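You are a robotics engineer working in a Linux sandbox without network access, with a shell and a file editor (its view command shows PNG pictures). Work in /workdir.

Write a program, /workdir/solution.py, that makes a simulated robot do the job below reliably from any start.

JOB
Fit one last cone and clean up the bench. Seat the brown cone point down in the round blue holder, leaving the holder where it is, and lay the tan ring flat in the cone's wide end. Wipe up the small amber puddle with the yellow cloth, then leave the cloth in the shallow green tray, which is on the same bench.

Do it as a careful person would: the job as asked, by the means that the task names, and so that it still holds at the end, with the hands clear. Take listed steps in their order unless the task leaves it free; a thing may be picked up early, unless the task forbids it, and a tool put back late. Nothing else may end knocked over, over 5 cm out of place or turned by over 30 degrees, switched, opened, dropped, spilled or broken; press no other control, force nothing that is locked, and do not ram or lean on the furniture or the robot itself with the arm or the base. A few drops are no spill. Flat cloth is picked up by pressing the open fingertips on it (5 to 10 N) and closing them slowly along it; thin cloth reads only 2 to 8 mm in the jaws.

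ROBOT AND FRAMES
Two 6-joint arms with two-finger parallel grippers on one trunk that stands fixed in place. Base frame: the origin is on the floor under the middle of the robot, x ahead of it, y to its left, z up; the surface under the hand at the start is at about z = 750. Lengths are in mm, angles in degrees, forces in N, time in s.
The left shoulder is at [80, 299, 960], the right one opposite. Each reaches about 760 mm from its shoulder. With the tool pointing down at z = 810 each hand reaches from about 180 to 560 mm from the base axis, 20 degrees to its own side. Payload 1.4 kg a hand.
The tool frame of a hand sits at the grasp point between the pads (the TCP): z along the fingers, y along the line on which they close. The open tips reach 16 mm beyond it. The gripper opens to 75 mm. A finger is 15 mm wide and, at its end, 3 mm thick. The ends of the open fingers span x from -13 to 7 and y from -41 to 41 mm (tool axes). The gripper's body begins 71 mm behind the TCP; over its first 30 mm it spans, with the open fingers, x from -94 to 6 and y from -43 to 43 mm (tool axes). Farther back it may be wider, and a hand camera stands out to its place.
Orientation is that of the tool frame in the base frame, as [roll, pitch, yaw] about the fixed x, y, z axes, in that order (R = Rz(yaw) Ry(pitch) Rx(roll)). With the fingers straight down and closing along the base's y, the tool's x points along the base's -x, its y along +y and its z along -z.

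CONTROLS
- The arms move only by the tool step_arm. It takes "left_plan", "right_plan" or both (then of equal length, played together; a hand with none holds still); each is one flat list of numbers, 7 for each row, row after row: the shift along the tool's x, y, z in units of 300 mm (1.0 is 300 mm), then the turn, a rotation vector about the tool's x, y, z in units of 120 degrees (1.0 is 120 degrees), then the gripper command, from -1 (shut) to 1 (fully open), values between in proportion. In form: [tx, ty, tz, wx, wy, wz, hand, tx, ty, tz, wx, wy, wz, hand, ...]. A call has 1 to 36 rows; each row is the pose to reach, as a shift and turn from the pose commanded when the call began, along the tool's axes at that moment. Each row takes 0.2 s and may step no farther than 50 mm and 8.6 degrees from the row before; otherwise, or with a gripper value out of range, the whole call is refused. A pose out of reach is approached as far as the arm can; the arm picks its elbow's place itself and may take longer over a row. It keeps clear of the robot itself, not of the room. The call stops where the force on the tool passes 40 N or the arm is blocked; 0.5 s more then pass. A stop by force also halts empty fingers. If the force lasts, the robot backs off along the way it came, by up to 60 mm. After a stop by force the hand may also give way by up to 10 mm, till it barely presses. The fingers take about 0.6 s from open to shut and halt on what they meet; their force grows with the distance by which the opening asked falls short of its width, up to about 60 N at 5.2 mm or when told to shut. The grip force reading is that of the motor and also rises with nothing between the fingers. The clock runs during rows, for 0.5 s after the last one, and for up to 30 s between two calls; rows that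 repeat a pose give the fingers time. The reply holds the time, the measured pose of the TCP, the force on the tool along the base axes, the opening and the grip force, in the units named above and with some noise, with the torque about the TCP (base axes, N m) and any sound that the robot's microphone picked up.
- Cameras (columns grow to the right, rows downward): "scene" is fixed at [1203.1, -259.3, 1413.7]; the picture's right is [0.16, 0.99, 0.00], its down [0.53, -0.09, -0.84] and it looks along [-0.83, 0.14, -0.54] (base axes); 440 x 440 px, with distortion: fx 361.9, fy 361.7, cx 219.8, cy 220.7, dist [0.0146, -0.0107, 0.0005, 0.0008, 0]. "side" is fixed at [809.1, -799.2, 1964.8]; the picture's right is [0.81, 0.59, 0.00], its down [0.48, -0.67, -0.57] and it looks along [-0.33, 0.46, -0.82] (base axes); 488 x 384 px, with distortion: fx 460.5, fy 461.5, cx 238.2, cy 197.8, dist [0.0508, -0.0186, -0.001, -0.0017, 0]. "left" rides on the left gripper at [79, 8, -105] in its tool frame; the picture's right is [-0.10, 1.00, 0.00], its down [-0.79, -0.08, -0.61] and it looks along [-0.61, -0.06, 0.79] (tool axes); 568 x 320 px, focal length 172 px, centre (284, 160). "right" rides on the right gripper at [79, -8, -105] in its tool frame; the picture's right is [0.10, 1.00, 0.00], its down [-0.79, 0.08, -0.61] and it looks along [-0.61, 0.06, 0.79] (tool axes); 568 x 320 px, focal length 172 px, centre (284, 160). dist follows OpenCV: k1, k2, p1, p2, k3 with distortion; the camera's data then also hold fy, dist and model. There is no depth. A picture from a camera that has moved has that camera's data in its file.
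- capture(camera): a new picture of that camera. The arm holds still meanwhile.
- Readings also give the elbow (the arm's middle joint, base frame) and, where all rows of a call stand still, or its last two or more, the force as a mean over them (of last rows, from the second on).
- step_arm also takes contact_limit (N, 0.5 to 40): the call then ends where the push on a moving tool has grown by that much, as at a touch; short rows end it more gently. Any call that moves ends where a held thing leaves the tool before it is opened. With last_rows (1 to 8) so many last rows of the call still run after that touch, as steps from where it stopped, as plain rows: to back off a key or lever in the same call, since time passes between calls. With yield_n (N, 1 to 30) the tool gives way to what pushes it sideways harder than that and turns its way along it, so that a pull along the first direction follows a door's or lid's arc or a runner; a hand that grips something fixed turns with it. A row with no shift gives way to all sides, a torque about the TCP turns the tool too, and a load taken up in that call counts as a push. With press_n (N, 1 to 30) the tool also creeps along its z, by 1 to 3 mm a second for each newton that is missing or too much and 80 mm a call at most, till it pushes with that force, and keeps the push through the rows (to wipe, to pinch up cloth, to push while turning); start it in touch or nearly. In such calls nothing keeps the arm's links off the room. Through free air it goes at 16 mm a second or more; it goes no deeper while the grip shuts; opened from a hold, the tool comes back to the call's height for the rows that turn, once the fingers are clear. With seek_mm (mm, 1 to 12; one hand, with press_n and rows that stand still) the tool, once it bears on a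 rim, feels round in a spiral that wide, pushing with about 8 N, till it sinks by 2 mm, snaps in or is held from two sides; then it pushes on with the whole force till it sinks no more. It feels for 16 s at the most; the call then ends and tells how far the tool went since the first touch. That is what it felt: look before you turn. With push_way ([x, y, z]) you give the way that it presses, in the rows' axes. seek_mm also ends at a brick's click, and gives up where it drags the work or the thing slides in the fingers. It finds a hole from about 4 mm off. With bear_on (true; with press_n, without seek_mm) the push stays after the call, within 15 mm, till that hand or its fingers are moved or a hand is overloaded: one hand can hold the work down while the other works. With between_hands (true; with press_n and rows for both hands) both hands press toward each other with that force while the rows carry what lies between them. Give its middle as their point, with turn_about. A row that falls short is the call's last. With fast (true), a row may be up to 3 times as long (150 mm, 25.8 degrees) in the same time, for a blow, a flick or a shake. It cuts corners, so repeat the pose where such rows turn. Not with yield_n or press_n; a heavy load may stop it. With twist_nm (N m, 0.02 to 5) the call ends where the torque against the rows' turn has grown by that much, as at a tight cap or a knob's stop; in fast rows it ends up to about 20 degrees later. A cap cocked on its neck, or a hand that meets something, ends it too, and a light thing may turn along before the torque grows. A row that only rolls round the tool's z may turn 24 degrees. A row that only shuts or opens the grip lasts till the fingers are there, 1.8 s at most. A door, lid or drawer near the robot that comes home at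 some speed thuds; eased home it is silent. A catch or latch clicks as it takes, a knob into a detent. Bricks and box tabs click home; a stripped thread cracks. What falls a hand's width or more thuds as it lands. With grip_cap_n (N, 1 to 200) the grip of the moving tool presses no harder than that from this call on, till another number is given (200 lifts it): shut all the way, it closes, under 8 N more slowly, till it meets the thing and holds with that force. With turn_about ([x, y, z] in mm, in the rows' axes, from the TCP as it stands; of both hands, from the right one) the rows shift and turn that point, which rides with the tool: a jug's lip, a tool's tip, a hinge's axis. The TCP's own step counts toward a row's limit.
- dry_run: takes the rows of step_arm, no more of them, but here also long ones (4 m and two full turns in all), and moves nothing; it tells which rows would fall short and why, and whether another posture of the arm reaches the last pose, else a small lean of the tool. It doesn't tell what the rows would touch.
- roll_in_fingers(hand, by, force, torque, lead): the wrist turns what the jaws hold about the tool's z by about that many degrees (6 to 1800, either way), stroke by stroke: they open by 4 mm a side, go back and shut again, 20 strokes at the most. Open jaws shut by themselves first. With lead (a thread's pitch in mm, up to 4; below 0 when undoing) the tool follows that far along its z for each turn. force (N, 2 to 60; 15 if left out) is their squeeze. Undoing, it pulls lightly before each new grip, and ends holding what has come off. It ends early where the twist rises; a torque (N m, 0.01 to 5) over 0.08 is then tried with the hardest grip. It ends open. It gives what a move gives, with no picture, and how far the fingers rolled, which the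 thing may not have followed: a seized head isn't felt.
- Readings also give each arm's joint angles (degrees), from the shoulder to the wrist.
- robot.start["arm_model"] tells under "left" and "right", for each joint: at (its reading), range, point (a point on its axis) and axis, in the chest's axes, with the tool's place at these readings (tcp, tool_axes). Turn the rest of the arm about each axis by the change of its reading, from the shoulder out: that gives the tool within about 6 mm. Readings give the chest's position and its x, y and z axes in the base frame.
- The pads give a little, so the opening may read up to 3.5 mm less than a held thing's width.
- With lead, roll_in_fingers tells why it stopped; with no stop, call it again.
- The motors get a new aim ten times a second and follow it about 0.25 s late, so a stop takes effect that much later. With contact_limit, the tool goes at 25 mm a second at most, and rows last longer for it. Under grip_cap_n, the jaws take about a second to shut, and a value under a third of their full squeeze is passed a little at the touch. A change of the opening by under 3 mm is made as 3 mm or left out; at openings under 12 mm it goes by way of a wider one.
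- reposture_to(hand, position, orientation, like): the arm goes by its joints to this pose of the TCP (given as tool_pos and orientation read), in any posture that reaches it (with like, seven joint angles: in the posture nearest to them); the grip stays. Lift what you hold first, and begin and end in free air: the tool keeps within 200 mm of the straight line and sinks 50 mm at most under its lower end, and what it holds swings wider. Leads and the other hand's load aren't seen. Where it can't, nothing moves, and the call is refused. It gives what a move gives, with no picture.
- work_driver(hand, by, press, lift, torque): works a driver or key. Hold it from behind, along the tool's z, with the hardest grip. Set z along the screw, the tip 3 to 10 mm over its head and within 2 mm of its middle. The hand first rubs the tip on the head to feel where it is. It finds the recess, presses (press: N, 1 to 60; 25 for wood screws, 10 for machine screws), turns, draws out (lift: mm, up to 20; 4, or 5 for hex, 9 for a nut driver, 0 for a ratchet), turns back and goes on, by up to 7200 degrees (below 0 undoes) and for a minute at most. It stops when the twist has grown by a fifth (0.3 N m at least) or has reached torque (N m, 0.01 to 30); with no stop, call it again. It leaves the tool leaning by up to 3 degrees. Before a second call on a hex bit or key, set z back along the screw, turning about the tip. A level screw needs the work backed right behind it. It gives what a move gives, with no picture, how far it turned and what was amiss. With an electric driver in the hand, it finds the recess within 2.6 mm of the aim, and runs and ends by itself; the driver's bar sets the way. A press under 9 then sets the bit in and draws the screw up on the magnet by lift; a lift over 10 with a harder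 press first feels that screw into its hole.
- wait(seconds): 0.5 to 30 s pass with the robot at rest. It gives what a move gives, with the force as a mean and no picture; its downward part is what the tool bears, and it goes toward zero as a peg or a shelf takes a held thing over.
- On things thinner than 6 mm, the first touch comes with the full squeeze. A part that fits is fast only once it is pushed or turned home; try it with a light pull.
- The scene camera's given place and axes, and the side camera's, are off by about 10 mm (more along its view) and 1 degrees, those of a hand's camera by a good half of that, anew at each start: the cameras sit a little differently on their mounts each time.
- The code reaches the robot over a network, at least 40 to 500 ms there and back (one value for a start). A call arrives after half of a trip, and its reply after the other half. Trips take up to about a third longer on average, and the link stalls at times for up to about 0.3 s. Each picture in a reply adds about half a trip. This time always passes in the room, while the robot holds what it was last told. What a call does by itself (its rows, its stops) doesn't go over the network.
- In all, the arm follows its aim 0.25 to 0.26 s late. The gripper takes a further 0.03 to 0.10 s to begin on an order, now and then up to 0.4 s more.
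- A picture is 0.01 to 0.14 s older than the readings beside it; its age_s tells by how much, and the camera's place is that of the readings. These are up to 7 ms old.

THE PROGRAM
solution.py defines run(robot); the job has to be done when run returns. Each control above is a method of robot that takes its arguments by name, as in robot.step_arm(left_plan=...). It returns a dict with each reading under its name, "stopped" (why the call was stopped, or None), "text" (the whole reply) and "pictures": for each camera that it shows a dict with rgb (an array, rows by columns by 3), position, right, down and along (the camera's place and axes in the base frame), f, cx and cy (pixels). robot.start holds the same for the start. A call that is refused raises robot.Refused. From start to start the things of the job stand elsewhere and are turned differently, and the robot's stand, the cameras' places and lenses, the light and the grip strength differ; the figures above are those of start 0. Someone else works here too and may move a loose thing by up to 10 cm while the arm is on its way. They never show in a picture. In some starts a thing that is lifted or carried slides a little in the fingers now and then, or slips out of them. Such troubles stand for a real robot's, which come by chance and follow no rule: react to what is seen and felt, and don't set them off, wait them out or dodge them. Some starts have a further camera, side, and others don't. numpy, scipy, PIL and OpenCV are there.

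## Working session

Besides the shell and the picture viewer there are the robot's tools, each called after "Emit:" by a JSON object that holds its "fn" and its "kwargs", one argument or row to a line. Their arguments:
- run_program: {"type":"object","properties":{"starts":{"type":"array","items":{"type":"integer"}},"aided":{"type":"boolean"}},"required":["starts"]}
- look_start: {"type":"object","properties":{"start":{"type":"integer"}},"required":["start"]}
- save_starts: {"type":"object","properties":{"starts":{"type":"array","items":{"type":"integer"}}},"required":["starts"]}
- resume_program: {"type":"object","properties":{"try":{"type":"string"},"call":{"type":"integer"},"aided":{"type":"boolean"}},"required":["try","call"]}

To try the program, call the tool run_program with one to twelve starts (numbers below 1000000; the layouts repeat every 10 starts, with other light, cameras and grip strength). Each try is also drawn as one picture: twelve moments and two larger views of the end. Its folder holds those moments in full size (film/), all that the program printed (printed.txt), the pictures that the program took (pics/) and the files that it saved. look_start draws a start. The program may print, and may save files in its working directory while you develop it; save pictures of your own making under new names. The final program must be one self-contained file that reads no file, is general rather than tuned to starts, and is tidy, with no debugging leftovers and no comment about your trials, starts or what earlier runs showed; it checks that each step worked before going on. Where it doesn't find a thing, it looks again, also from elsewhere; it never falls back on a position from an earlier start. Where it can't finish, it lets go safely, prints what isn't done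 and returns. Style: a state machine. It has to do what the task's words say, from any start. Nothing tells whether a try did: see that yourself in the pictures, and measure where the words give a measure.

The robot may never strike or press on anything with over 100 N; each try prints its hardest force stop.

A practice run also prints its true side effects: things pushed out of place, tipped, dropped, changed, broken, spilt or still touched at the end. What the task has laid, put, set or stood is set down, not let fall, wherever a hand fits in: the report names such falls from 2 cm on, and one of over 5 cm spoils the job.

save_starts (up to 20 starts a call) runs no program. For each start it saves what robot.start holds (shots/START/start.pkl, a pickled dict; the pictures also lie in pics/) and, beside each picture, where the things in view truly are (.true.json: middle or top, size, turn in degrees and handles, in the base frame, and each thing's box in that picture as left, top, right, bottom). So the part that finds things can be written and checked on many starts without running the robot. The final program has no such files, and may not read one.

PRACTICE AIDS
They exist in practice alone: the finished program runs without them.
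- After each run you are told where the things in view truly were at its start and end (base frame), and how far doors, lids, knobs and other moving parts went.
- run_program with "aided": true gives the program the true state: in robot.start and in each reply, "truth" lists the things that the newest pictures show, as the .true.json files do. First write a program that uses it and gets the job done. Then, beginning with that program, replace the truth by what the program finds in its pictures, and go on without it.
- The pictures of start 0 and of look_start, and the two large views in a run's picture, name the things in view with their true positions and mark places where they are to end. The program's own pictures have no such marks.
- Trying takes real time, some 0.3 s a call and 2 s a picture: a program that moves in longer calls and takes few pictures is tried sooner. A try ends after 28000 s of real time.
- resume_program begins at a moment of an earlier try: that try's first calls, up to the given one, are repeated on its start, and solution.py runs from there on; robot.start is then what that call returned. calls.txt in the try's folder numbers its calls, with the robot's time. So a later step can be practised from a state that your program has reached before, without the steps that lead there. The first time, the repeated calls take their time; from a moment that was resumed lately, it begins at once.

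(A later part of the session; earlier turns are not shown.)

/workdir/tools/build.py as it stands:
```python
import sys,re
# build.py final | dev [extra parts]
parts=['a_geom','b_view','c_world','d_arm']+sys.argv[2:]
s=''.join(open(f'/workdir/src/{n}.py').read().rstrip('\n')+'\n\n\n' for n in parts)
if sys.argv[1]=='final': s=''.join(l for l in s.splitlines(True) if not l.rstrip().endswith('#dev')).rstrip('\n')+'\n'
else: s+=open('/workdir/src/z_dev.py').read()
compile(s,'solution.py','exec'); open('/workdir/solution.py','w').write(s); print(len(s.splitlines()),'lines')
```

```bash
cd /workdir && cat src/a_geom.py src/b_view.py
```

```text
"""Seat the cone in its holder, lay the ring in it, wipe up the puddle, put the cloth in the tray.

Things are found by colour and measured by fitting their outlines.  The same outlines calibrate the
arms and cameras as the job goes on, so that all moves are planned in true bench coordinates.
Lengths are in mm, angles in degrees; a pose is a 4 x 4 matrix.
"""
from collections import namedtuple

import cv2
import numpy as np
from numpy.linalg import inv, norm
from scipy import ndimage
from scipy.spatial import ConvexHull
from scipy.spatial.transform import Rotation

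BENCH = 750.0
UP = np.array([0.0, 0.0, 1.0])


class Trouble(Exception):
    """A step cannot be carried on with."""


# ---------------------------------------------------------------- geometry

def turn(vector):
    return cv2.Rodrigues(np.radians(np.asarray(vector, float)))[0]


def turn_of(matrix):
    return Rotation.from_matrix(matrix[:3, :3]).as_rotvec(degrees=True)


def frame(axes=np.eye(3), at=(0, 0, 0)):
    pose = np.eye(4)
    pose[:3, :3], pose[:3, 3] = axes, at
    return pose


def shift(x=0.0, y=0.0, z=0.0):
    return frame(at=(x, y, z))


def spin(x=0.0, y=0.0, z=0.0):
    return frame(turn((x, y, z)))


def from_six(six):
    return frame(turn(six[3:]), six[:3])


def to_six(pose):
    return np.r_[pose[:3, 3], turn_of(pose)]


def nudged(pose, six):
    """The pose shifted, and turned about its own origin, along the base axes."""
    return frame(turn(six[3:]) @ pose[:3, :3], pose[:3, 3] + six[:3])


def gap(pose, goal):
    """The nudge that takes the pose to the goal."""
    return np.r_[goal[:3, 3] - pose[:3, 3], turn_of(goal[:3, :3] @ pose[:3, :3].T)]


def carry(pose, points):
    return np.asarray(points, float) @ pose[:3, :3].T + pose[:3, 3]


def standing(x, y, yaw, z=BENCH):
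    return frame(turn((0, 0, yaw)), (x, y, z))


def footing(pose):
    """The x, y and yaw of a pose."""
    return np.array([*pose[:2, 3], bearing(pose[:, 0])])


def pointing_down(at, yaw=0.0, lean=0.0):
    """A tool pose; the fingers lean forward, away from the hand's camera."""
    return frame(turn((0, 0, yaw)) @ np.diag([-1.0, 1.0, -1.0]) @ turn((0, -lean, 0)), at)


def backed(tool, z):
    """The tool at a height, if it is lower: drawn back along its fingers, then raised."""
    tool = tool @ shift(z=-np.clip((z - tool[2, 3]) / -tool[2, 2], 0, 120))
    return shift(z=max(0.0, z - tool[2, 3])) @ tool


def between(first, last, count):
    """Poses evenly spaced on the straight way from one to another, the last included."""
    return [nudged(first, gap(first, last) * k / count) for k in range(1, count + 1)]


def six_turns(pose):
    return [pose @ spin(z=angle) for angle in range(0, 360, 60)]


def nearest_turn(pose, other):
    """A six-sided thing's pose, in the turn that comes nearest to another pose."""
    return min(six_turns(pose), key=lambda turned: norm(gap(other, turned)[3:]))


def bearing(vector):
    return np.degrees(np.arctan2(vector[1], vector[0]))


def heading(angle):
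    return np.array([np.cos(np.radians(angle)), np.sin(np.radians(angle)), 0.0])


def tilt_of(pose):
    return np.degrees(np.arccos(np.clip(pose[2, 2], -1, 1)))


def wrapped(angle, period=360.0):
    return (angle + period / 2) % period - period / 2


def slopes(function, x, step=1e-3):
    """A function's value and its Jacobian."""
    value = function(x)
    return value, np.array([(function(x + step * e) - value) / step for e in np.eye(len(x))]).T


# ---------------------------------------------------------------- shapes

def polygon(radius, z, sides=6, first=0.0):
    return np.array([radius * heading(first + 360 * k / sides) + z * UP for k in range(sides)])


def rounded_box(half_x, half_y, radius, z):
    return np.array([radius * heading(90 * k + a) + (sx * (half_x - radius), sy * (half_y - radius), z)
                     for k, (sx, sy) in enumerate(((1, 1), (-1, 1), (-1, -1), (1, -1)))
                     for a in range(0, 91, 15)])


def bulging_hexagon(corners, flats, z):
    """Six arcs, from the distances of their ends and of their middles."""
    ends = polygon(1, 0) * np.c_[corners] + z * UP
    middles = polygon(1, 0, first=30) * np.c_[flats] + z * UP
    return np.concatenate([ends * (1 - t) * (1 - 2 * t) + middles * 4 * t * (1 - t)
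                           + np.roll(ends, -1, 0) * t * (2 * t - 1) for t in (0, .2, .4, .6, .8)])


CONE_HEIGHT, CONE_FLAT, CONE_SLOPE = 99.0, 35.3, 19.0
RING_RIM, RING_HEIGHT, RING_WIDTH = 14.4, 16.0, 58.0
RING_TOP = bulging_hexagon([34.4, 32.4, 32.4, 32.5, 33.9, 31.1],
                           [30.7, 29.5, 29.2, 30.7, 28.9, 30.0], RING_RIM)
HOLDER_HEIGHT = 52.0
TRAY_HALF, TRAY_HEIGHT = np.array([129.0, 154.0]), 52.0

# Convex parts in the thing's own frame (origin under its middle), the turn that leaves it alike,
# and the pixels by which its edge shows inside its true outline.
Shape = namedtuple("Shape", "parts period inset")
SHAPES = {
    "cone": Shape([np.r_[polygon(40.6, CONE_HEIGHT), polygon(2.1, 0)]], 60, 0.3),
    "holder": Shape([np.r_[polygon(40.2, 0, 48), polygon(40.2, 7.2, 48)],
                     np.r_[polygon(27.7, 0, 48), polygon(27.7, HOLDER_HEIGHT, 48)]], 60, 0.3),
    "socket": Shape([polygon(21.6, HOLDER_HEIGHT)], 60, 0.3),
    "ring": Shape([np.r_[RING_TOP, polygon(18.9, 0)]], 60, 0.1),
    "held ring": Shape([np.r_[RING_TOP, polygon(18.9, 0)]], 60, 0.1),
    "laid ring": Shape([RING_TOP], 60, 0.1),
    "tray": Shape([np.r_[rounded_box(*TRAY_HALF, 20, TRAY_HEIGHT), rounded_box(*TRAY_HALF, 20, 50),
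                         rounded_box(*TRAY_HALF - 22, 12, 0)]], 180, -0.3),
}

# The ways in which a thing can rest on the bench, the usual one first.
UPRIGHT = np.eye(4)
ON_ITS_SIDE = shift(x=-60, z=1.7) @ spin(y=90 - CONE_SLOPE) @ spin(z=-90)
UPSIDE_DOWN = shift(z=RING_HEIGHT) @ spin(x=180)
RESTS = {"holder": [UPRIGHT], "tray": [UPRIGHT], "cone": [UPRIGHT, ON_ITS_SIDE], "ring": [UPRIGHT, UPSIDE_DOWN]}

# A finger's outline as its hand's camera sees it, in tool axes, y counted from the pad's face.
FINGER = np.array([(7.7, 12.9, -30.5), (7.7, 6.9, -16.5), (7.7, 5.0, -8.5), (7.7, 3.7, -0.5),
                   (7.7, 2.6, 5.5), (7.7, 1.5, 11.5), (5.8, 0.2, 14.5), (-3.5, -0.2, 14.5),
                   (-7.0, -0.1, 11.5), (-13.3, 0.1, 5.5), (-19.1, 0.3, -0.5), (-26.6, 0.6, -10.5),
                   (-34.4, 0.8, -20.5), (-46.1, 1.3, -35.5)])
TIP = 16.0


def hand_points(opening):
    """Points all over a hand, in its tool's axes: fingers, body, camera and wrist."""
    pad = opening / 2
    boxes = [((-13, 8), (pad, pad + 5), (-5, TIP)), ((-34, 8), (pad, pad + 13), (-30, -5)),
             ((-50, 8), (pad, pad + 25), (-55, -30)), ((-94, 8), (0, 50), (-101, -42)),
             ((60, 102), (0, 25), (-125, -90)), ((-140, 10), (0, 45), (-200, -130))]
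    half = np.concatenate([np.stack(np.meshgrid(*[np.linspace(low, high, int((high - low) / 14) + 2)
                                                  for low, high in box]), -1).reshape(-1, 3) for box in boxes])
    return np.r_[half, half * (1, -1, 1)]


def clearance(points, name, pose):
    """The least distance of some points from a thing."""
    own = np.c_[carry(inv(pose), points), np.ones(len(points))]
    return min((own @ ConvexHull(part).equations.T).max(1).min() for part in SHAPES[name].parts)


# ---------------------------------------------------------------- pictures

# Hue range and least strength, in the plane of log(R/G) and log(G/B) measured from the bench.
COLOURS = {"cone": (-30, 27, 0.13), "ring": (33, 61, 0.13), "puddle": (61, 79, 0.17),
           "cloth": (79, 100, 0.40), "tray": (135, 180, 0.25), "holder": (-155, -110, 0.20)}
# The mix of R, G and B that rises where a thing ends; shadows don't show in the coloured mixes.
BRIGHTNESS = (0.3, 0.59, 0.11)
EDGE_MIX = {"ring": (-1.6, 0.0, 1.6), "tray": (1.0, -1.0, 0.0), "laid ring": (-0.5, -1.0, 0.0),
            **dict.fromkeys(("cone", "holder", "socket", "finger"), BRIGHTNESS)}

# Pixels by which a picture's true centre lies up and left of the given one.
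CENTRE_SHIFT = np.array([0.2, 0.5])
# The bench seen from above, in square cells.
CELL = 2.0
GRID = np.stack(np.meshgrid(np.arange(130, 850, CELL), np.arange(-680, 680, CELL), indexing="ij"), -1)

Edges = namedtuple("Edges", "points pixels normals")
Fit = namedtuple("Fit", "pose edges match seen")


class View:
    """One picture, its lens, the camera's pose as read and the colour of each pixel."""

    def __init__(self, camera, picture):
        self.camera = camera
        rgb = np.asarray(picture["rgb"], np.float32)
        self.size = np.array(rgb.shape[1::-1])
        self.focal = np.array([picture["f"], picture.get("fy", picture["f"])], float)
        self.centre = np.array([picture["cx"], picture["cy"]], float) - CENTRE_SHIFT
        self.lens = np.array(picture.get("dist", np.zeros(5)), float)
        u, _, vt = np.linalg.svd(np.array([picture["right"], picture["down"], picture["along"]]).T)
        self.pose_read = frame(u @ vt, picture["position"])
        self.pose = self.pose_read
        self.joints = self.opening = self.fingers = None

        logs = np.log(cv2.GaussianBlur(rgb, (0, 0), 1.0) + 6)
        light, red, yellow = logs.mean(2), logs[..., 0] - logs[..., 1], logs[..., 1] - logs[..., 2]
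        pale = (np.abs(red) < 0.25) & (np.abs(yellow) < 0.3)
        bench = pale & (light >= np.percentile(light[pale], 60))
        self.rgb = rgb / np.median(rgb[bench], axis=0)
        self.light, red, yellow = (x - np.median(x[bench]) for x in (light, red, yellow))
        hue, strength = np.degrees(np.arctan2(yellow, red)), np.hypot(red, yellow)
        self.masks = {name: (hue > low) & (hue <= high) & (strength > least)
                      for name, (low, high, least) in COLOURS.items()}
        wide = cv2.GaussianBlur(red, (0, 0), 1.5)
        self.masks["cone"] = (self.masks["cone"] | (self.light < -1.7)) & (wide > 0.12) & (self.light < -0.7)
        for name in ("ring", "puddle", "tray", "holder", "cloth"):
            self.masks[name] &= (self.light > -2.0) & ~self.masks["cone"]
        coloured = np.any(list(self.masks.values()), axis=0)
        self.masks["finger"] = (self.light < -0.85) & ~coloured
        self.masks["laid ring"] = self.masks["ring"]
        self.bare = ~coloured & ~self.masks["finger"]

    def project(self, points):
        """Pixels of points given in the camera's frame."""
        x = points[:, :2] / np.maximum(points[:, 2:], 1.0)
        if self.lens.any():
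            k1, k2, p1, p2, k3 = self.lens
            (u, v), r2 = x.T, np.minimum((x ** 2).sum(1), 1.5)
            gain = 1 + k1 * r2 + k2 * r2 ** 2 + k3 * r2 ** 3
            x = np.c_[u * gain + 2 * p1 * u * v + p2 * (r2 + 2 * u * u),
                      v * gain + p1 * (r2 + 2 * v * v) + 2 * p2 * u * v]
        return x * self.focal + self.centre

    def pixels_of(self, points):
        return self.project(carry(inv(self.pose), points))

    def on_level(self, pixels, z):
        """Where the rays through these pixels meet the level z."""
        x = (np.asarray(pixels, float).reshape(-1, 2) - self.centre) / self.focal
        if self.lens.any():
            x = cv2.undistortPoints(x[:, None], np.eye(3), self.lens)[:, 0]
        rays = np.c_[x, np.ones(len(x))] @ self.pose[:3, :3].T
        return self.pose[:3, 3] + rays * (z - self.pose[2, 3]) / np.minimum(rays[:, 2:], -1e-3)

    def inside(self, pixels, margin=3):
        return ((pixels >= margin) & (pixels <= self.size - 1 - margin)).all(-1)

    @staticmethod
    def sample(image, pixels):
        pixels = pixels.astype(np.float32).reshape(len(pixels), -1, 2)
        return cv2.remap(image.astype(np.float32), pixels[..., 0], pixels[..., 1], cv2.INTER_LINEAR,
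                         borderMode=cv2.BORDER_REPLICATE)

    def overhead(self, mask, z=BENCH):
        """A mask of the picture laid on the bench's grid, as if all of it lay at the level z."""
        near = carry(inv(self.pose), np.c_[GRID.reshape(-1, 2), np.full(GRID.size // 2, z)])
        pixels = self.project(near).reshape(GRID.shape)
        ahead = near[:, 2].reshape(GRID.shape[:2]) > 20
        return (self.sample(mask, pixels) > 0.5) & self.inside(pixels) & ahead

    def blobs(self, name, least=12):
        """Masks of the connected patches of a colour, the largest first."""
        mask = cv2.morphologyEx(self.masks[name].astype(np.uint8), cv2.MORPH_OPEN, np.ones((3, 3)))
        count, labels, stats, _ = cv2.connectedComponentsWithStats(mask)
        order = sorted(range(1, count), key=lambda k: -stats[k, cv2.CC_STAT_AREA])
        return [labels == k for k in order[:12] if stats[k, cv2.CC_STAT_AREA] >= least]

    def silhouette(self, name, pose):
        image = np.zeros(self.light.shape, np.uint8)
        for part in SHAPES[name].parts:
            pixels = np.clip(self.pixels_of(carry(pose, part)), -3000, 3000)
            cv2.fillConvexPoly(image, cv2.convexHull(np.round(pixels * 8).astype(np.int32)), 1, shift=3)
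        return image > 0

    def shows(self, name, pose):
        """The share of a thing's silhouette that has its colour."""
        shape = self.silhouette(name, pose)
        return self.masks[name][shape].sum() / max(shape.sum(), 50)

    def outline(self, name, relative):
        """Points of a thing that lie on its outline, and the outward normals there."""
        parts = [(part, carry(relative, part)) for part in SHAPES[name].parts]
        if min(near[:, 2].min() for _, near in parts) < 15:
            return np.zeros((0, 3)), np.zeros((0, 2))
        hulls = [cv2.convexHull(self.project(near).astype(np.float32), returnPoints=False)[:, 0]
                 for _, near in parts]
        shapes = [self.project(near[hull]) for (_, near), hull in zip(parts, hulls)]
        points, normals = [], []
        for (part, near), hull, corners in zip(parts, hulls, shapes):
            sides = np.roll(corners, -1, 0) - corners
            lengths = np.maximum(norm(sides, axis=1), 1e-6)
            ends = np.cumsum(lengths)
            along = np.arange(0.5, ends[-1], max(2.0, ends[-1] / 150))
            k = np.searchsorted(ends, along)
            t = (1 - (ends[k] - along) / lengths[k])[:, None]
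            pixels = corners[k] + sides[k] * t
            normal = sides[k, ::-1] * (1, -1) / lengths[k, None]
            normal *= np.sign(((pixels - corners.mean(0)) * normal).sum(1))[:, None]
            free = np.ones(len(k), bool)
            for other in shapes:
                if other is not corners:
                    free &= [cv2.pointPolygonTest(other.astype(np.float32), tuple(p), True) < -2 for p in pixels]
            first, second = hull[k], np.roll(hull, -1)[k]
            t = t * near[first, 2:] / (t * near[first, 2:] + (1 - t) * near[second, 2:])
            points.append((part[first] * (1 - t) + part[second] * t)[free])
            normals.append(normal[free])
        return np.concatenate(points), np.concatenate(normals)

    def edges(self, name, relative, points, normals, reach):
        """The edges in the picture that lie nearest to these points of an outline."""
        if not len(points):
            return Edges(points, normals, normals)
        pixels = self.project(carry(relative, points))
        start, good = np.zeros(len(pixels)), np.ones(len(pixels), bool)
        if name not in ("socket", "held ring"):
            t = np.arange(-reach - 1, reach + 1.01, 0.5)
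            within = self.sample(self.masks[name], pixels[:, None] + normals[:, None] * t[:, None]) > 0.5
            cost = np.where(within[:, :-1] & ~within[:, 1:], np.abs(t[:-1]), np.inf)
            start, good = t[cost.argmin(1)] + 0.25, np.isfinite(cost.min(1))
        t = np.arange(-4, 4.01, 0.25)
        line = pixels[:, None] + normals[:, None] * (start[:, None] + t)[..., None]
        sideways = normals[:, None, ::-1] * (1, -1)
        colours = np.mean([self.sample(self.rgb, line + sideways * k) for k in (-1, 0, 1)], axis=0)
        if name in EDGE_MIX:
            profile = colours @ EDGE_MIX[name]
        else:
            contrast = colours[:, t > 2].mean(1) - colours[:, t < -2].mean(1)
            profile = (colours * contrast[:, None]).sum(2) / np.maximum(norm(contrast, axis=1), 1e-6)[:, None]
        rise = ndimage.gaussian_filter1d(profile, 2.0, axis=1, order=1) * (np.abs(t) < 2.3)
        k, rows = rise.argmax(1).clip(1, len(t) - 2), np.arange(len(pixels))
        before, peak, after = rise[rows, k - 1], rise[rows, k], rise[rows, k + 1]
        good &= (peak > (0.004 if name == "socket" else 0.008)) & (before > 0) & (after > 0)
        fine = np.clip(0.5 * (before - after) / np.minimum(before - 2 * peak + after, -1e-9), -1, 1)
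        found = pixels + normals * (start + t[k] + 0.25 * fine)[:, None]
        good &= self.inside(found)
        beyond = found + 3 * normals
        if name == "socket":
            for side in (beyond, found - 2 * normals):
                good &= self.sample(self.masks["holder"], side)[:, 0] > 0.9
        elif name == "laid ring":
            good &= self.sample(self.light, found + normals * 1.5)[:, 0] < -0.9
        elif name == "held ring":
            good &= self.sample(self.fingers, beyond)[:, 0] < 0.1
        else:
            good &= self.sample(self.light, beyond)[:, 0] > (-1.25 if name in ("ring", "tray") else -0.7)
        inset = SHAPES[name].inset if name in SHAPES else 0.0
        return Edges(points[good], (found + inset * normals)[good], normals[good])

    def misfit(self, relative, edges):
        return ((self.project(carry(relative, edges.points)) - edges.pixels) * edges.normals).sum(1)

    def thing_edges(self, name, pose, reach):
        relative = inv(self.pose) @ pose
        return self.edges(name, relative, *self.outline(name, relative), reach)

    def finger_edges(self, relative, reach):
        """Edges of both fingers; relative is the tool's pose in the camera's frame."""
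        points, normals = [], []
        corners = FINGER if self.opening > 30 else FINGER[:7]
        for side in (1, -1):
            line = (corners + (0, self.opening / 2, 0)) * (1, side, 1)
            pixels = self.project(carry(relative, line))
            for k in range(len(line) - 1):
                step = pixels[k + 1] - pixels[k]
                count = max(1, int(norm(step) / 1.5))
                points += [line[k] + (line[k + 1] - line[k]) * (j + 0.5) / count for j in range(count)]
                normals += [side * step[::-1] * (-1, 1) / norm(step)] * count
        return self.edges("finger", relative, np.array(points), np.array(normals), reach)

    def agreement(self, name, pose):
        """How well a thing's silhouette and its colour overlap, and what share of it shows."""
        shape, colour = self.silhouette(name, pose), self.masks[name]
        both = (shape & colour).sum()
        if both < 10:
            return 0.0, 0.0
        inner = cv2.erode(shape.astype(np.uint8), np.ones((3, 3))) > 0
        outer = cv2.dilate(shape.astype(np.uint8), np.ones((5, 5))) > 0
        _, labels = cv2.connectedComponents(colour.astype(np.uint8))
        spill = np.isin(labels, np.unique(labels[inner & colour])) & ~outer
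        whole = sum(cv2.contourArea(cv2.convexHull(self.pixels_of(carry(pose, part)).astype(np.float32)))
                    for part in SHAPES[name].parts[:1])
        return both / (both + (inner & self.bare).sum() + spill.sum()), both / max(whole, shape.sum())

    def fit(self, name, guess, spread, reaches=(10, 6, 4, 3, 2, 2)):
        """Fit a thing's outline from a guessed pose; spread is the doubt in its six directions."""
        six, to_camera = np.zeros(6), inv(self.pose)
        for reach in reaches:
            edges = self.thing_edges(name, nudged(guess, six), reach)
            if len(edges.points) < 10:
                return Fit(guess, edges, 0.0, 0.0)
            six = refine(lambda x: self.misfit(to_camera @ nudged(guess, x), edges), six, spread, reach)
        pose = nudged(guess, six)
        close = 1 / (1 + self.misfit(to_camera @ pose, edges) ** 2)
        match, seen = self.agreement(name, pose)
        return Fit(pose, edges, match * close.mean(), seen)

    def best_corner(self, name, pose, spread):
        """The ring's corners are not quite alike: fit it with each of them in the first one's place."""
        fits = [self.fit(name, turned, spread, (5, 3, 2, 2)) for turned in six_turns(pose)]
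        return max(fits, key=lambda fit: fit.match)

    def fit_held_ring(self, held):
        """Fit the ring wherever it has slid between the pads; all poses are in the tool's axes."""
        lines = [self.pixels_of((FINGER + (0, self.opening / 2, 0)) * (1, side, 1)) for side in (1, -1)]
        blank = np.zeros(self.light.shape, np.uint8)
        self.fingers = cv2.dilate(cv2.fillPoly(blank.copy(), np.int32(lines), 1), np.ones((7, 7)))
        shade = cv2.fillPoly(blank, [np.int32(np.r_[lines[0][7:], lines[1][:6:-1]])], 1) & (self.light < -0.85)
        self.masks["held ring"] = ring = self.masks["ring"] | (shade > 0)
        slides = np.array([(x, 0, z) for x in np.arange(-12, 12.1, 1.0) for z in np.arange(-10, 10.1, 2.0)])
        choices = []
        for pivot in range(-24, 25, 3):
            pose = nudged(held @ shift(z=RING_RIM), np.array([0, 0, 0, 0, pivot, 0.0])) @ shift(z=-RING_RIM)
            points, normals = self.outline("held ring", inv(self.pose) @ pose)
            pixels = self.pixels_of((carry(pose, points) + slides[:, None]).reshape(-1, 3))
            pixels = pixels.reshape(len(slides), -1, 2)
            parted = sum(self.sample(ring, pixels - k * normals) - self.sample(ring, pixels + k * normals)
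                         for k in (1, 3))
            scores = (parted * (1 - self.sample(self.fingers, pixels))).sum(1)
            scores -= 0.7 * norm(slides, axis=1) + 0.4 * abs(pivot)
            choices.append((scores.max(), shift(*slides[scores.argmax()]) @ pose))
        return self.fit("held ring", max(choices, key=lambda choice: choice[0])[1], (4, 1.5, 4, 1.5, 5, 1.5), (3, 2, 2))

    def socket_edges(self, holder):
        """The turn of the holder's six-sided socket and its edges, if they show."""
        best = None
        for angle in range(0, 60, 4):
            pose = holder @ spin(z=angle)
            edges = self.thing_edges("socket", pose, 2)
            off = np.abs(self.misfit(inv(self.pose) @ pose, edges))
            score = np.exp(-off ** 2 / 0.5).sum()
            if best is None or score > best[0]:
                best = score, pose, edges
        score, pose, edges = best
        total = len(self.outline("socket", inv(self.pose) @ pose)[0])
        return (pose, edges) if total >= 28 and score > 0.4 * total else None


def edge_weights(misfit, scale=0.4):
    """Robust weights; neighbouring points of an outline err alike, so many count as few."""
    return 1 / (1 + (misfit / scale) ** 2) / 0.3 ** 2 / max(1.0, len(misfit) / 14)


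def refine(misfit, x, spread, reach):
    """A few robust Gauss-Newton steps, with x held to zero as firmly as spread says."""
    prior = np.diag(1 / np.square(np.asarray(spread, float)))
    for _ in range(3):
        value, jacobian = slopes(misfit, x)
        weighted = jacobian.T * edge_weights(value, 0.2 * reach)
        x = x - np.linalg.solve(weighted @ jacobian + prior, weighted @ value + prior @ x)
    return x
```

```bash
cd /workdir && cat src/c_world.py
```

```text
# ---------------------------------------------------------------- arm geometry

# Near a straight elbow the readings trail the arm by seconds; such postures are kept away from.
STRAIGHT_ELBOW = 20.0
# Degrees that each joint gives per N m.
GIVE = np.array([0.72, 0.72, 0.72, 5.7, 5.7, 5.7])


class Chain:
    """An arm's joints, from the model that the robot gives."""

    def __init__(self, start, hand):
        model, chest = start["arm_model"][hand], np.array(start["chest position"], float)
        self.used = [k for k, axis in enumerate(model["axis"]) if norm(axis) > 0.5]
        self.rest = np.array(model["at"], float)[self.used]
        self.limits = np.array(model["range"], float)[self.used]
        self.points = np.array(model["point"], float)[self.used] + chest
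        self.axes = np.array([np.divide(model["axis"][k], norm(model["axis"][k])) for k in self.used])
        u, _, vt = np.linalg.svd(np.array(model["tool_axes"], float).T)
        self.tool = frame(u @ vt, model["tcp"] + chest)
        self.shoulder = self.points[0]

    def links(self, joints):
        """The motion of each link from its rest."""
        motions, motion = [], np.eye(4)
        for point, axis, angle in zip(self.points, self.axes, joints - self.rest):
            axes = turn(axis * angle)
            motion = motion @ frame(axes, point - axes @ point)
            motions.append(motion)
        return motions

    def pose(self, joints):
        return self.links(joints)[-1] @ self.tool

    def room(self, joints):
        return min(*joints - self.limits[:, 0], *self.limits[:, 1] - joints, joints[2] - STRAIGHT_ELBOW)

    def lead(self, joints, push):
        """By how much the joints' orders must lead for the fingertips to push down with a force."""
        links = self.links(joints)
        tip = carry(links[-1] @ self.tool, (0, 0, TIP))
        return GIVE * [link[:3, :3] @ axis @ np.cross(tip - carry(link, point), -UP * push) / 1000
                       for link, point, axis in zip(links, self.points, self.axes)]

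    def solve(self, goal, joints=None):
        """Joint angles for a tool pose, and the degrees left to the nearest limit (below 0: none)."""
        scale = np.array([1, 1, 1, 3, 3, 3.0])
        if joints is None:
            joints = np.r_[self.axes[0, 2] * bearing(goal[:3, 3] - self.shoulder), self.rest[1:]]
        for _ in range(40):
            links = self.links(joints)
            pose = links[-1] @ self.tool
            error = gap(pose, goal) * scale
            if norm(error) < 0.02:
                return joints, self.room(joints)
            columns = []
            for link, point, axis in zip(links, self.points, self.axes):
                axis = link[:3, :3] @ axis
                columns.append(np.r_[np.radians(np.cross(axis, pose[:3, 3] - carry(link, point))), axis] * scale)
            jacobian = np.array(columns).T
            step = np.linalg.solve(jacobian.T @ jacobian + 0.01 * np.eye(6), jacobian.T @ error)
            joints = np.clip(joints + step * min(1.0, 20 / np.abs(step).max()), *self.limits.T)
        return joints, -norm(error)


# ---------------------------------------------------------------- what is known

HANDS = ("left", "right")
THINGS = ("holder", "tray", "cone", "ring")
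# Doubt at the start.  An arm: six joint offsets, a shift of its foot, its camera's mount.
ARM_DOUBT = [0.6, 0.6, 0.7, 2.7, 2.7, 2.7, 12, 12, 8, 3.5, 3.5, 5.5, 0.5, 0.5, 0.5]
CAMERA_DOUBT = [7, 7, 12, 0.8, 0.8, 0.8]
HAND_WOBBLE, CAMERA_WOBBLE = [0.6] * 3 + [0.15] * 3, [0.3] * 3 + [0.03] * 3
FREE, CREEP = np.array([300.0, 300.0, 100.0]), np.array([0.15, 0.15, 0.2])


class World:
    """A Kalman filter over the errors of arms and cameras and the places of the things at rest."""

    def __init__(self, start):
        self.chains = {hand: Chain(start, hand) for hand in HANDS}
        doubts = {**dict.fromkeys(HANDS, ARM_DOUBT), "scene": CAMERA_DOUBT, "side": CAMERA_DOUBT,
                  **dict.fromkeys(THINGS, FREE)}
        ends = np.cumsum([len(doubt) for doubt in doubts.values()])
        self.slot = {name: np.arange(end - len(doubt), end) for (name, doubt), end in zip(doubts.items(), ends)}
        self.x = np.zeros(ends[-1])
        self.cov = np.diag(np.concatenate(list(doubts.values())) ** 2.0)
        self.rests = {}
        self.mounts = {hand: inv(pose_read(start, hand)) @ View(hand, start["pictures"][hand]).pose_read
                       for hand in HANDS}

    def knows(self, name):
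        return name in self.rests

    def forget(self, name):
        self.rests.pop(name, None)

    def place(self, name):
        return standing(*self.x[self.slot[name]]) @ self.rests[name]

    def doubt(self, name):
        return np.sqrt(np.diag(self.cov)[self.slot[name]])

    def correction(self, hand, joints, errors=None):
        """What takes a tool pose as read to the true one."""
        errors = self.x[self.slot[hand]] if errors is None else errors
        chain = self.chains[hand]
        return shift(*errors[6:9]) @ chain.pose(joints + errors[:6]) @ inv(chain.pose(joints))

    def as_read(self, hand, true):
        """What the arm reads at a true tool pose, and the degrees left to its nearest limit."""
        chain = self.chains[hand]
        joints = chain.solve(true)[0]
        for _ in range(2):
            read = inv(self.correction(hand, joints)) @ true
            joints, room = chain.solve(read, joints)
        return read, room

    def mount(self, hand, errors=None):
        errors = self.x[self.slot[hand]] if errors is None else errors
        return self.mounts[hand] @ from_six(errors[9:])

    def camera(self, view, errors=None):
        errors = self.x[self.slot[view.camera]] if errors is None else errors
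        if view.camera in HANDS:
            return self.correction(view.camera, view.joints, errors) @ view.pose_read @ from_six(errors[9:])
        return view.pose_read @ from_six(errors)

    def measure_mount(self, view):
        """Learn from the empty fingers in the picture how the camera sits on its hand."""
        hand, slot = view.camera, self.slot[view.camera][9:]
        doubt, start = np.array(ARM_DOUBT[9:]), self.x[slot]
        six = np.zeros(6)
        for reach in (12, 8, 5, 3, 2, 2):
            edges = view.finger_edges(inv(self.mounts[hand] @ from_six(start + six)), reach)
            if len(edges.points) < 40:
                return

            def misfit(x):
                return view.misfit(inv(self.mounts[hand] @ from_six(start + x)), edges)
            six = refine(misfit, six, doubt, reach)
        value, jacobian = slopes(misfit, six)
        if np.median(np.abs(value)) < 0.3:
            rows = np.zeros((len(value), len(self.x)))
            rows[:, slot] = jacobian
            self.x, self.cov = informed(self.x, self.cov, rows, jacobian @ six - value, edge_weights(value))

    def update(self, view, sightings):
        """Take in the outlines of things at rest; returns the names of those that were believed."""
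        sightings = dict(sightings)
        while sightings:
            x, cov, slots, worst, cost = self.solve(view, sightings)
            if cost < 1.0:
                break
            del sightings[worst]
        else:
            return set()
        believed = set()
        for name, (fit, rest) in sightings.items():
            old, new = self.slot[name], slots[name]
            if self.knows(name):
                rows = np.zeros((3, len(x)))
                rows[:, old], rows[:, new] = -np.eye(3), np.eye(3)
                change = x[new] - x[old]
                change[2] = wrapped(change[2], period_of(name, rest))
                x[old[2]] = x[new[2]] - change[2]
                pixel = norm(fit.pose[:3, 3] - view.pose[:3, 3]) / view.focal[0]
                noise = (np.array([0.3, 0.3, 0.3 if name == "tray" else 2.0]) * pixel) ** 2
                cov[old, old] += np.square(CREEP)
                if change @ np.linalg.solve(rows @ cov @ rows.T + np.diag(noise), change) < 30:
                    x, cov = informed(x, cov, rows, -change, 1 / noise)
                    believed.add(name)
                    continue
                log("MOVED?", name, change, fit.match, fit.seen)  #dev
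                if fit.match < 0.8 or fit.seen < 0.5:
                    continue
            # The thing is new or was moved: its fresh place takes over from the old one.
            order = np.arange(len(x))
            order[old], order[new] = new, old
            x, cov = x[order], cov[np.ix_(order, order)]
            self.rests[name] = rest
            believed.add(name)
        size = len(self.x)
        self.x, self.cov = x[:size], cov[:size, :size]
        view.pose = self.camera(view) @ from_six(x[size:size + 6])
        return believed

    def solve(self, view, sightings):
        """The state enlarged by this picture's own pose error and fresh places of the things in it."""
        size, own = len(self.x), self.slot[view.camera]
        wobble = np.arange(size, size + 6)
        slots = {name: size + 6 + 3 * k + np.arange(3) for k, name in enumerate(sightings)}
        outlines, places, round_holder = {}, [], False
        for name, (fit, rest) in sightings.items():
            pose, outlines[name] = fit.pose, fit.edges
            if name == "holder":
                socket = view.socket_edges(pose)
                round_holder = not socket
                if socket:
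                    pose = socket[0]
                    outer = fit.edges._replace(points=carry(inv(pose) @ fit.pose, fit.edges.points))
                    outlines[name] = Edges(*map(np.concatenate, zip(outer, socket[1])))
            places.append(footing(pose @ inv(rest)))
        prior = np.concatenate([self.x, np.zeros(6), *places])
        doubts = np.r_[HAND_WOBBLE if view.camera in HANDS else CAMERA_WOBBLE, np.tile(FREE, len(sightings))]
        prior_cov = np.zeros((len(prior),) * 2)
        prior_cov[:size, :size], prior_cov[size:, size:] = self.cov, np.diag(doubts ** 2)
        free = np.concatenate([own, wobble, *slots.values()])
        bounds = np.cumsum([len(edges.points) for edges in outlines.values()])[:-1]

        def misfit(part):
            state = prior.copy()
            state[free] = part
            to_camera = inv(self.camera(view, state[own]) @ from_six(state[wobble]))
            if round_holder:
                state[slots["holder"][2]] = prior[slots["holder"][2]]
            return np.concatenate([view.misfit(to_camera @ standing(*state[slots[name]]) @ rest, outlines[name])
                                   for name, (_, rest) in sightings.items()])

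        x = prior
        for scale in (8, 4, 2, 1, 0.5, 0.4, 0.4):
            value, jacobian = slopes(misfit, x[free])
            rows = np.zeros((len(value), len(x)))
            rows[:, free] = jacobian
            weights = np.concatenate([edge_weights(part, scale) for part in np.split(value, bounds)])
            x, cov = informed(prior, prior_cov, rows, rows @ (x - prior) - value, weights)
        left = dict(zip(outlines, (np.percentile(np.abs(part), 70) for part in np.split(misfit(x[free]), bounds))))
        worst = max(left, key=left.get)
        strain = (x - prior)[:size + 6]
        strain = strain @ np.linalg.solve(prior_cov[:size + 6, :size + 6], strain)
        return x, cov, slots, worst, max(left[worst] / 0.8, strain / 60)


def period_of(name, rest):
    """The turn about the vertical that leaves a resting thing alike."""
    return SHAPES[name].period if abs(rest[2, 2]) > 0.9999 else 360


def informed(x, cov, rows, change, weights):
    """A Gaussian belief after measuring that rows @ (new x - x) equals change."""
    weighted = rows.T * weights
    cov = np.linalg.solve(np.eye(len(x)) + cov @ weighted @ rows, cov)
    cov = (cov + cov.T) / 2
    return x + cov @ weighted @ change, cov


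def pose_read(reading, hand):
    axes = Rotation.from_euler("xyz", reading[hand + "_orientation"], degrees=True).as_matrix()
    return frame(axes, reading[hand + "_tool_pos"])


# ---------------------------------------------------------------- finding things

Sighting = namedtuple("Sighting", "fit rest")
MIDDLE_HEIGHT = {"cone": 70.0, "holder": 25.0, "ring": 12.0, "tray": 35.0}
AT_REST = (100, 100, 12, 3, 3, 30)


def on_work_area(point):
    return 130 < point[0] < 850 and abs(point[1]) < 680


def guesses(view, name, rest):
    """Poses of a resting thing under the patches of its colour that are about its size."""
    middle, period = carry(rest, MIDDLE_HEIGHT[name] * UP), period_of(name, rest)
    for blob in view.blobs(name)[:5]:
        at = view.on_level(np.argwhere(blob).mean(0)[::-1], BENCH + middle[2])[0]
        for yaw in range(0, period, {"holder": period, "tray": 30}.get(name, 20)):
            pose = standing(*at[:2], yaw) @ shift(*-middle[:2]) @ rest
            if on_work_area(at) and 0.25 < blob.sum() / max(view.silhouette(name, pose).sum(), 1) < 2.5:
                yield pose


def sight(view, name, rest, hint=None):
    """A thing that rests in a given way: where it was if it is still there, else anywhere; or None."""
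    best = None if hint is None else view.fit(name, hint, AT_REST, (5, 3, 2, 2))
    if best is None or best.match < (0.6 if name == "ring" else 0.75) or best.seen < 0.3:
        reaches = (20, 14, 10, 6, 4, 3, 2, 2)[0 if name == "tray" else 2:]
        fits = [view.fit(name, guess, AT_REST, reaches) for guess in guesses(view, name, rest)]
        fits = [fit for fit in fits if fit.match > 0.6 and fit.seen > 0.4 and on_work_area(fit.pose[:, 3])]
        if not fits:
            return None
        best = max(fits, key=lambda fit: fit.match)
    if name == "ring":
        base = best.pose @ inv(rest)
        best = view.best_corner(name, standing(*footing(base), base[2, 3]) @ rest, (100, 100, 12, 1, 1, 30))
    return Sighting(best, rest)


def sight_anew(view, name):
    """A thing in whichever rest fits it best, with the usual one favoured; or None."""
    best, to_beat = None, 0.0
    for rest in RESTS[name]:
        sighting = sight(view, name, rest) if to_beat < 0.97 else None
        if sighting and sighting.fit.match > to_beat:
            best, to_beat = sighting, sighting.fit.match + 0.05
    return best


def largest_patch(mask):
    labels, count = ndimage.label(mask)
    return labels == 1 + np.bincount(labels.ravel())[1:].argmax() if count else mask


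def cloth_on_grid(views, z=BENCH + 3):
    return largest_patch(np.any([view.overhead(view.masks["cloth"], z) for view in views], axis=0))


def amber_patches(view):
    """Middle and area of each roundish amber patch that has bare bench about it."""
    amber = ndimage.binary_fill_holes(view.overhead(view.masks["puddle"]))
    labels, count = ndimage.label(ndimage.binary_opening(amber, np.ones((5, 5))))
    bare, patches = view.overhead(view.bare), []
    for patch in (labels == k + 1 for k in range(count)):
        area = patch.sum() * CELL ** 2
        if 400 < area < 10000:
            short, long = np.sqrt(np.linalg.eigvalsh(np.cov(GRID[patch].T)))
            about = ndimage.binary_dilation(patch, iterations=8) & ~ndimage.binary_dilation(patch, iterations=4)
            if long < 2.5 * short and bare[about].mean() > 0.5:
                patches.append((GRID[patch].mean(0), area))
    return patches


def puddle_in(views):
    """The middle of the amber patch that most pictures, two at the least, put in the same place."""
    patches = [(k, *patch) for k, view in enumerate(views) for patch in amber_patches(view)]
    groups = [[other for other in patches if norm(other[1] - middle) < 30] for _, middle, _ in patches]
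    best = max(groups, key=lambda group: len({k for k, _, _ in group}), default=[])
    if len({k for k, _, _ in best}) < 2:
        return None
    return np.average([middle for _, middle, _ in best], 0, [area for _, _, area in best])


def amber_left(view, puddle):
    """The amber area that a picture shows where the puddle was, or None if the place is hidden."""
    near = norm(GRID - puddle, axis=2) < 45
    amber = view.overhead(view.masks["puddle"])
    if (amber | view.overhead(view.bare))[near].mean() < 0.9:
        return None
    return ndimage.binary_opening(amber, np.ones((3, 3)))[near].sum() * CELL ** 2
```

```bash
cd /workdir && python3 tools/build.py dev e_job
```

```text
1652 lines
```

Emit:
{"fn": "run_program", "kwargs": {
  "starts": [103,110],
  "aided": true
}}

```text
start 103: the program ran to its end; ended at 260 s after 213 calls; force stops 0; side effects: none; picture: runs/016_start103/film.png
truly, at the start (base frame, mm): brown cone middle [260.0, 190.0, 799.0], turned -90.0 degrees; blue cone holder top [400.0, 290.0, 755.0], turned -90.0 degrees; tan ring middle [300.0, 379.0, 758.0], turned 39.0 degrees; yellow wiping cloth middle [558.0, 50.0, 751.0], its own corners [[453.0, 148.0, 751.0], [457.0, -49.0, 751.0], [656.0, -45.0, 751.0], [651.0, 152.0, 752.0]], 100% lying open; green packing tray middle [372.0, -301.0, 775.0], turned 29.0 degrees; cone holder middle [400.0, 290.0, 776.0], turned -90.0 degrees; glue bottle middle [520.0, 450.0, 804.0], turned -80.0 degrees; glue bottle cap middle [660.0, 455.0, 845.0], turned -100.0 degrees; bench scale tare button middle [614.0, -205.0, 769.0], slid to -0.0 (shut 0.0, open 2.0)
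truly, at the end (base frame, mm): brown cone middle [402.0, 290.0, 804.0], turned -88.0 degrees; blue cone holder top [402.0, 290.0, 755.0], turned -88.0 degrees; tan ring middle [401.0, 290.0, 846.0], turned -28.0 degrees; yellow wiping cloth middle [371.0, -288.0, 766.0], its own corners [[363.0, -322.0, 756.0], [294.0, -328.0, 755.0], [373.0, -358.0, 755.0], [454.0, -270.0, 755.0]], 30% lying open; green packing tray middle [372.0, -301.0, 775.0], turned 29.0 degrees; cone holder middle [402.0, 290.0, 776.0], turned -88.0 degrees; glue bottle middle [520.0, 450.0, 804.0], turned -80.0 degrees; bench scale tare button middle [614.0, -205.0, 769.0], slid to -0.0 (shut 0.0, open 2.0); glue bottle cap middle [660.0, 455.0, 845.0], turned -100.0 degrees
truly, parts that move: bench scale tare button slides from 0 (shut) to 2 (open) mm: -0 at the start, -0 to -0 on the way, -0 at the end
check_ring: the cone is no longer as it was
find_cone: the cone wasn't found
find_cone: the cone wasn't found
find_cone: the cone wasn't found
find_cone: the cone wasn't found
find_cone: the cone wasn't found
find_cone: the cone wasn't found
find_cone: the cone wasn't found
find_cone: the cone wasn't found
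Not done: the cone is not seated in the holder; the ring is not lying in the cone

start 110: the program ran to its end; ended at 199 s after 117 calls; force stops 0; side effects: none; picture: runs/016_start110/film.png
truly, at the start (base frame, mm): brown cone middle [334.0, 251.0, 799.0], turned -32.0 degrees; blue cone holder top [450.0, 290.0, 755.0], turned -90.0 degrees; tan ring middle [324.0, 383.0, 758.0], turned 141.0 degrees; yellow wiping cloth middle [608.0, 50.0, 751.0], its own corners [[503.0, 148.0, 751.0], [507.0, -49.0, 751.0], [706.0, -45.0, 751.0], [701.0, 152.0, 752.0]], 100% lying open; green packing tray middle [404.0, -357.0, 775.0], turned 60.0 degrees; cone holder middle [450.0, 290.0, 776.0], turned -90.0 degrees; glue bottle middle [570.0, 450.0, 804.0], turned -80.0 degrees
truly, at the end (base frame, mm): brown cone middle [450.0, 290.0, 804.0], turned -30.0 degrees; blue cone holder top [450.0, 290.0, 755.0], turned -90.0 degrees; tan ring middle [450.0, 290.0, 845.0], turned 90.0 degrees; yellow wiping cloth middle [375.0, -348.0, 765.0], its own corners [[374.0, -365.0, 755.0], [303.0, -347.0, 756.0], [428.0, -395.0, 757.0], [465.0, -352.0, 758.0]], 30% lying open; green packing tray middle [404.0, -357.0, 775.0], turned 60.0 degrees; cone holder middle [450.0, 290.0, 776.0], turned -90.0 degrees; glue bottle middle [570.0, 450.0, 804.0], turned -80.0 degrees
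truly, parts that move: bench scale tare button slides from 0 (shut) to 2 (open) mm: -0 at the start, -0 to -0 on the way, -0 at the end
check_ring: the cone is no longer as it was
find_cone: the cone wasn't found
turn_cone: there is no room to turn the cone
turn_cone: there is no room to turn the cone
turn_cone: there is no room to turn the cone
turn_cone: there is no room to turn the cone
turn_cone: there is no room to turn the cone
turn_cone: there is no room to turn the cone
turn_cone: there is no room to turn the cone
Not done: the cone is not seated in the holder; the ring is not lying in the cone
```

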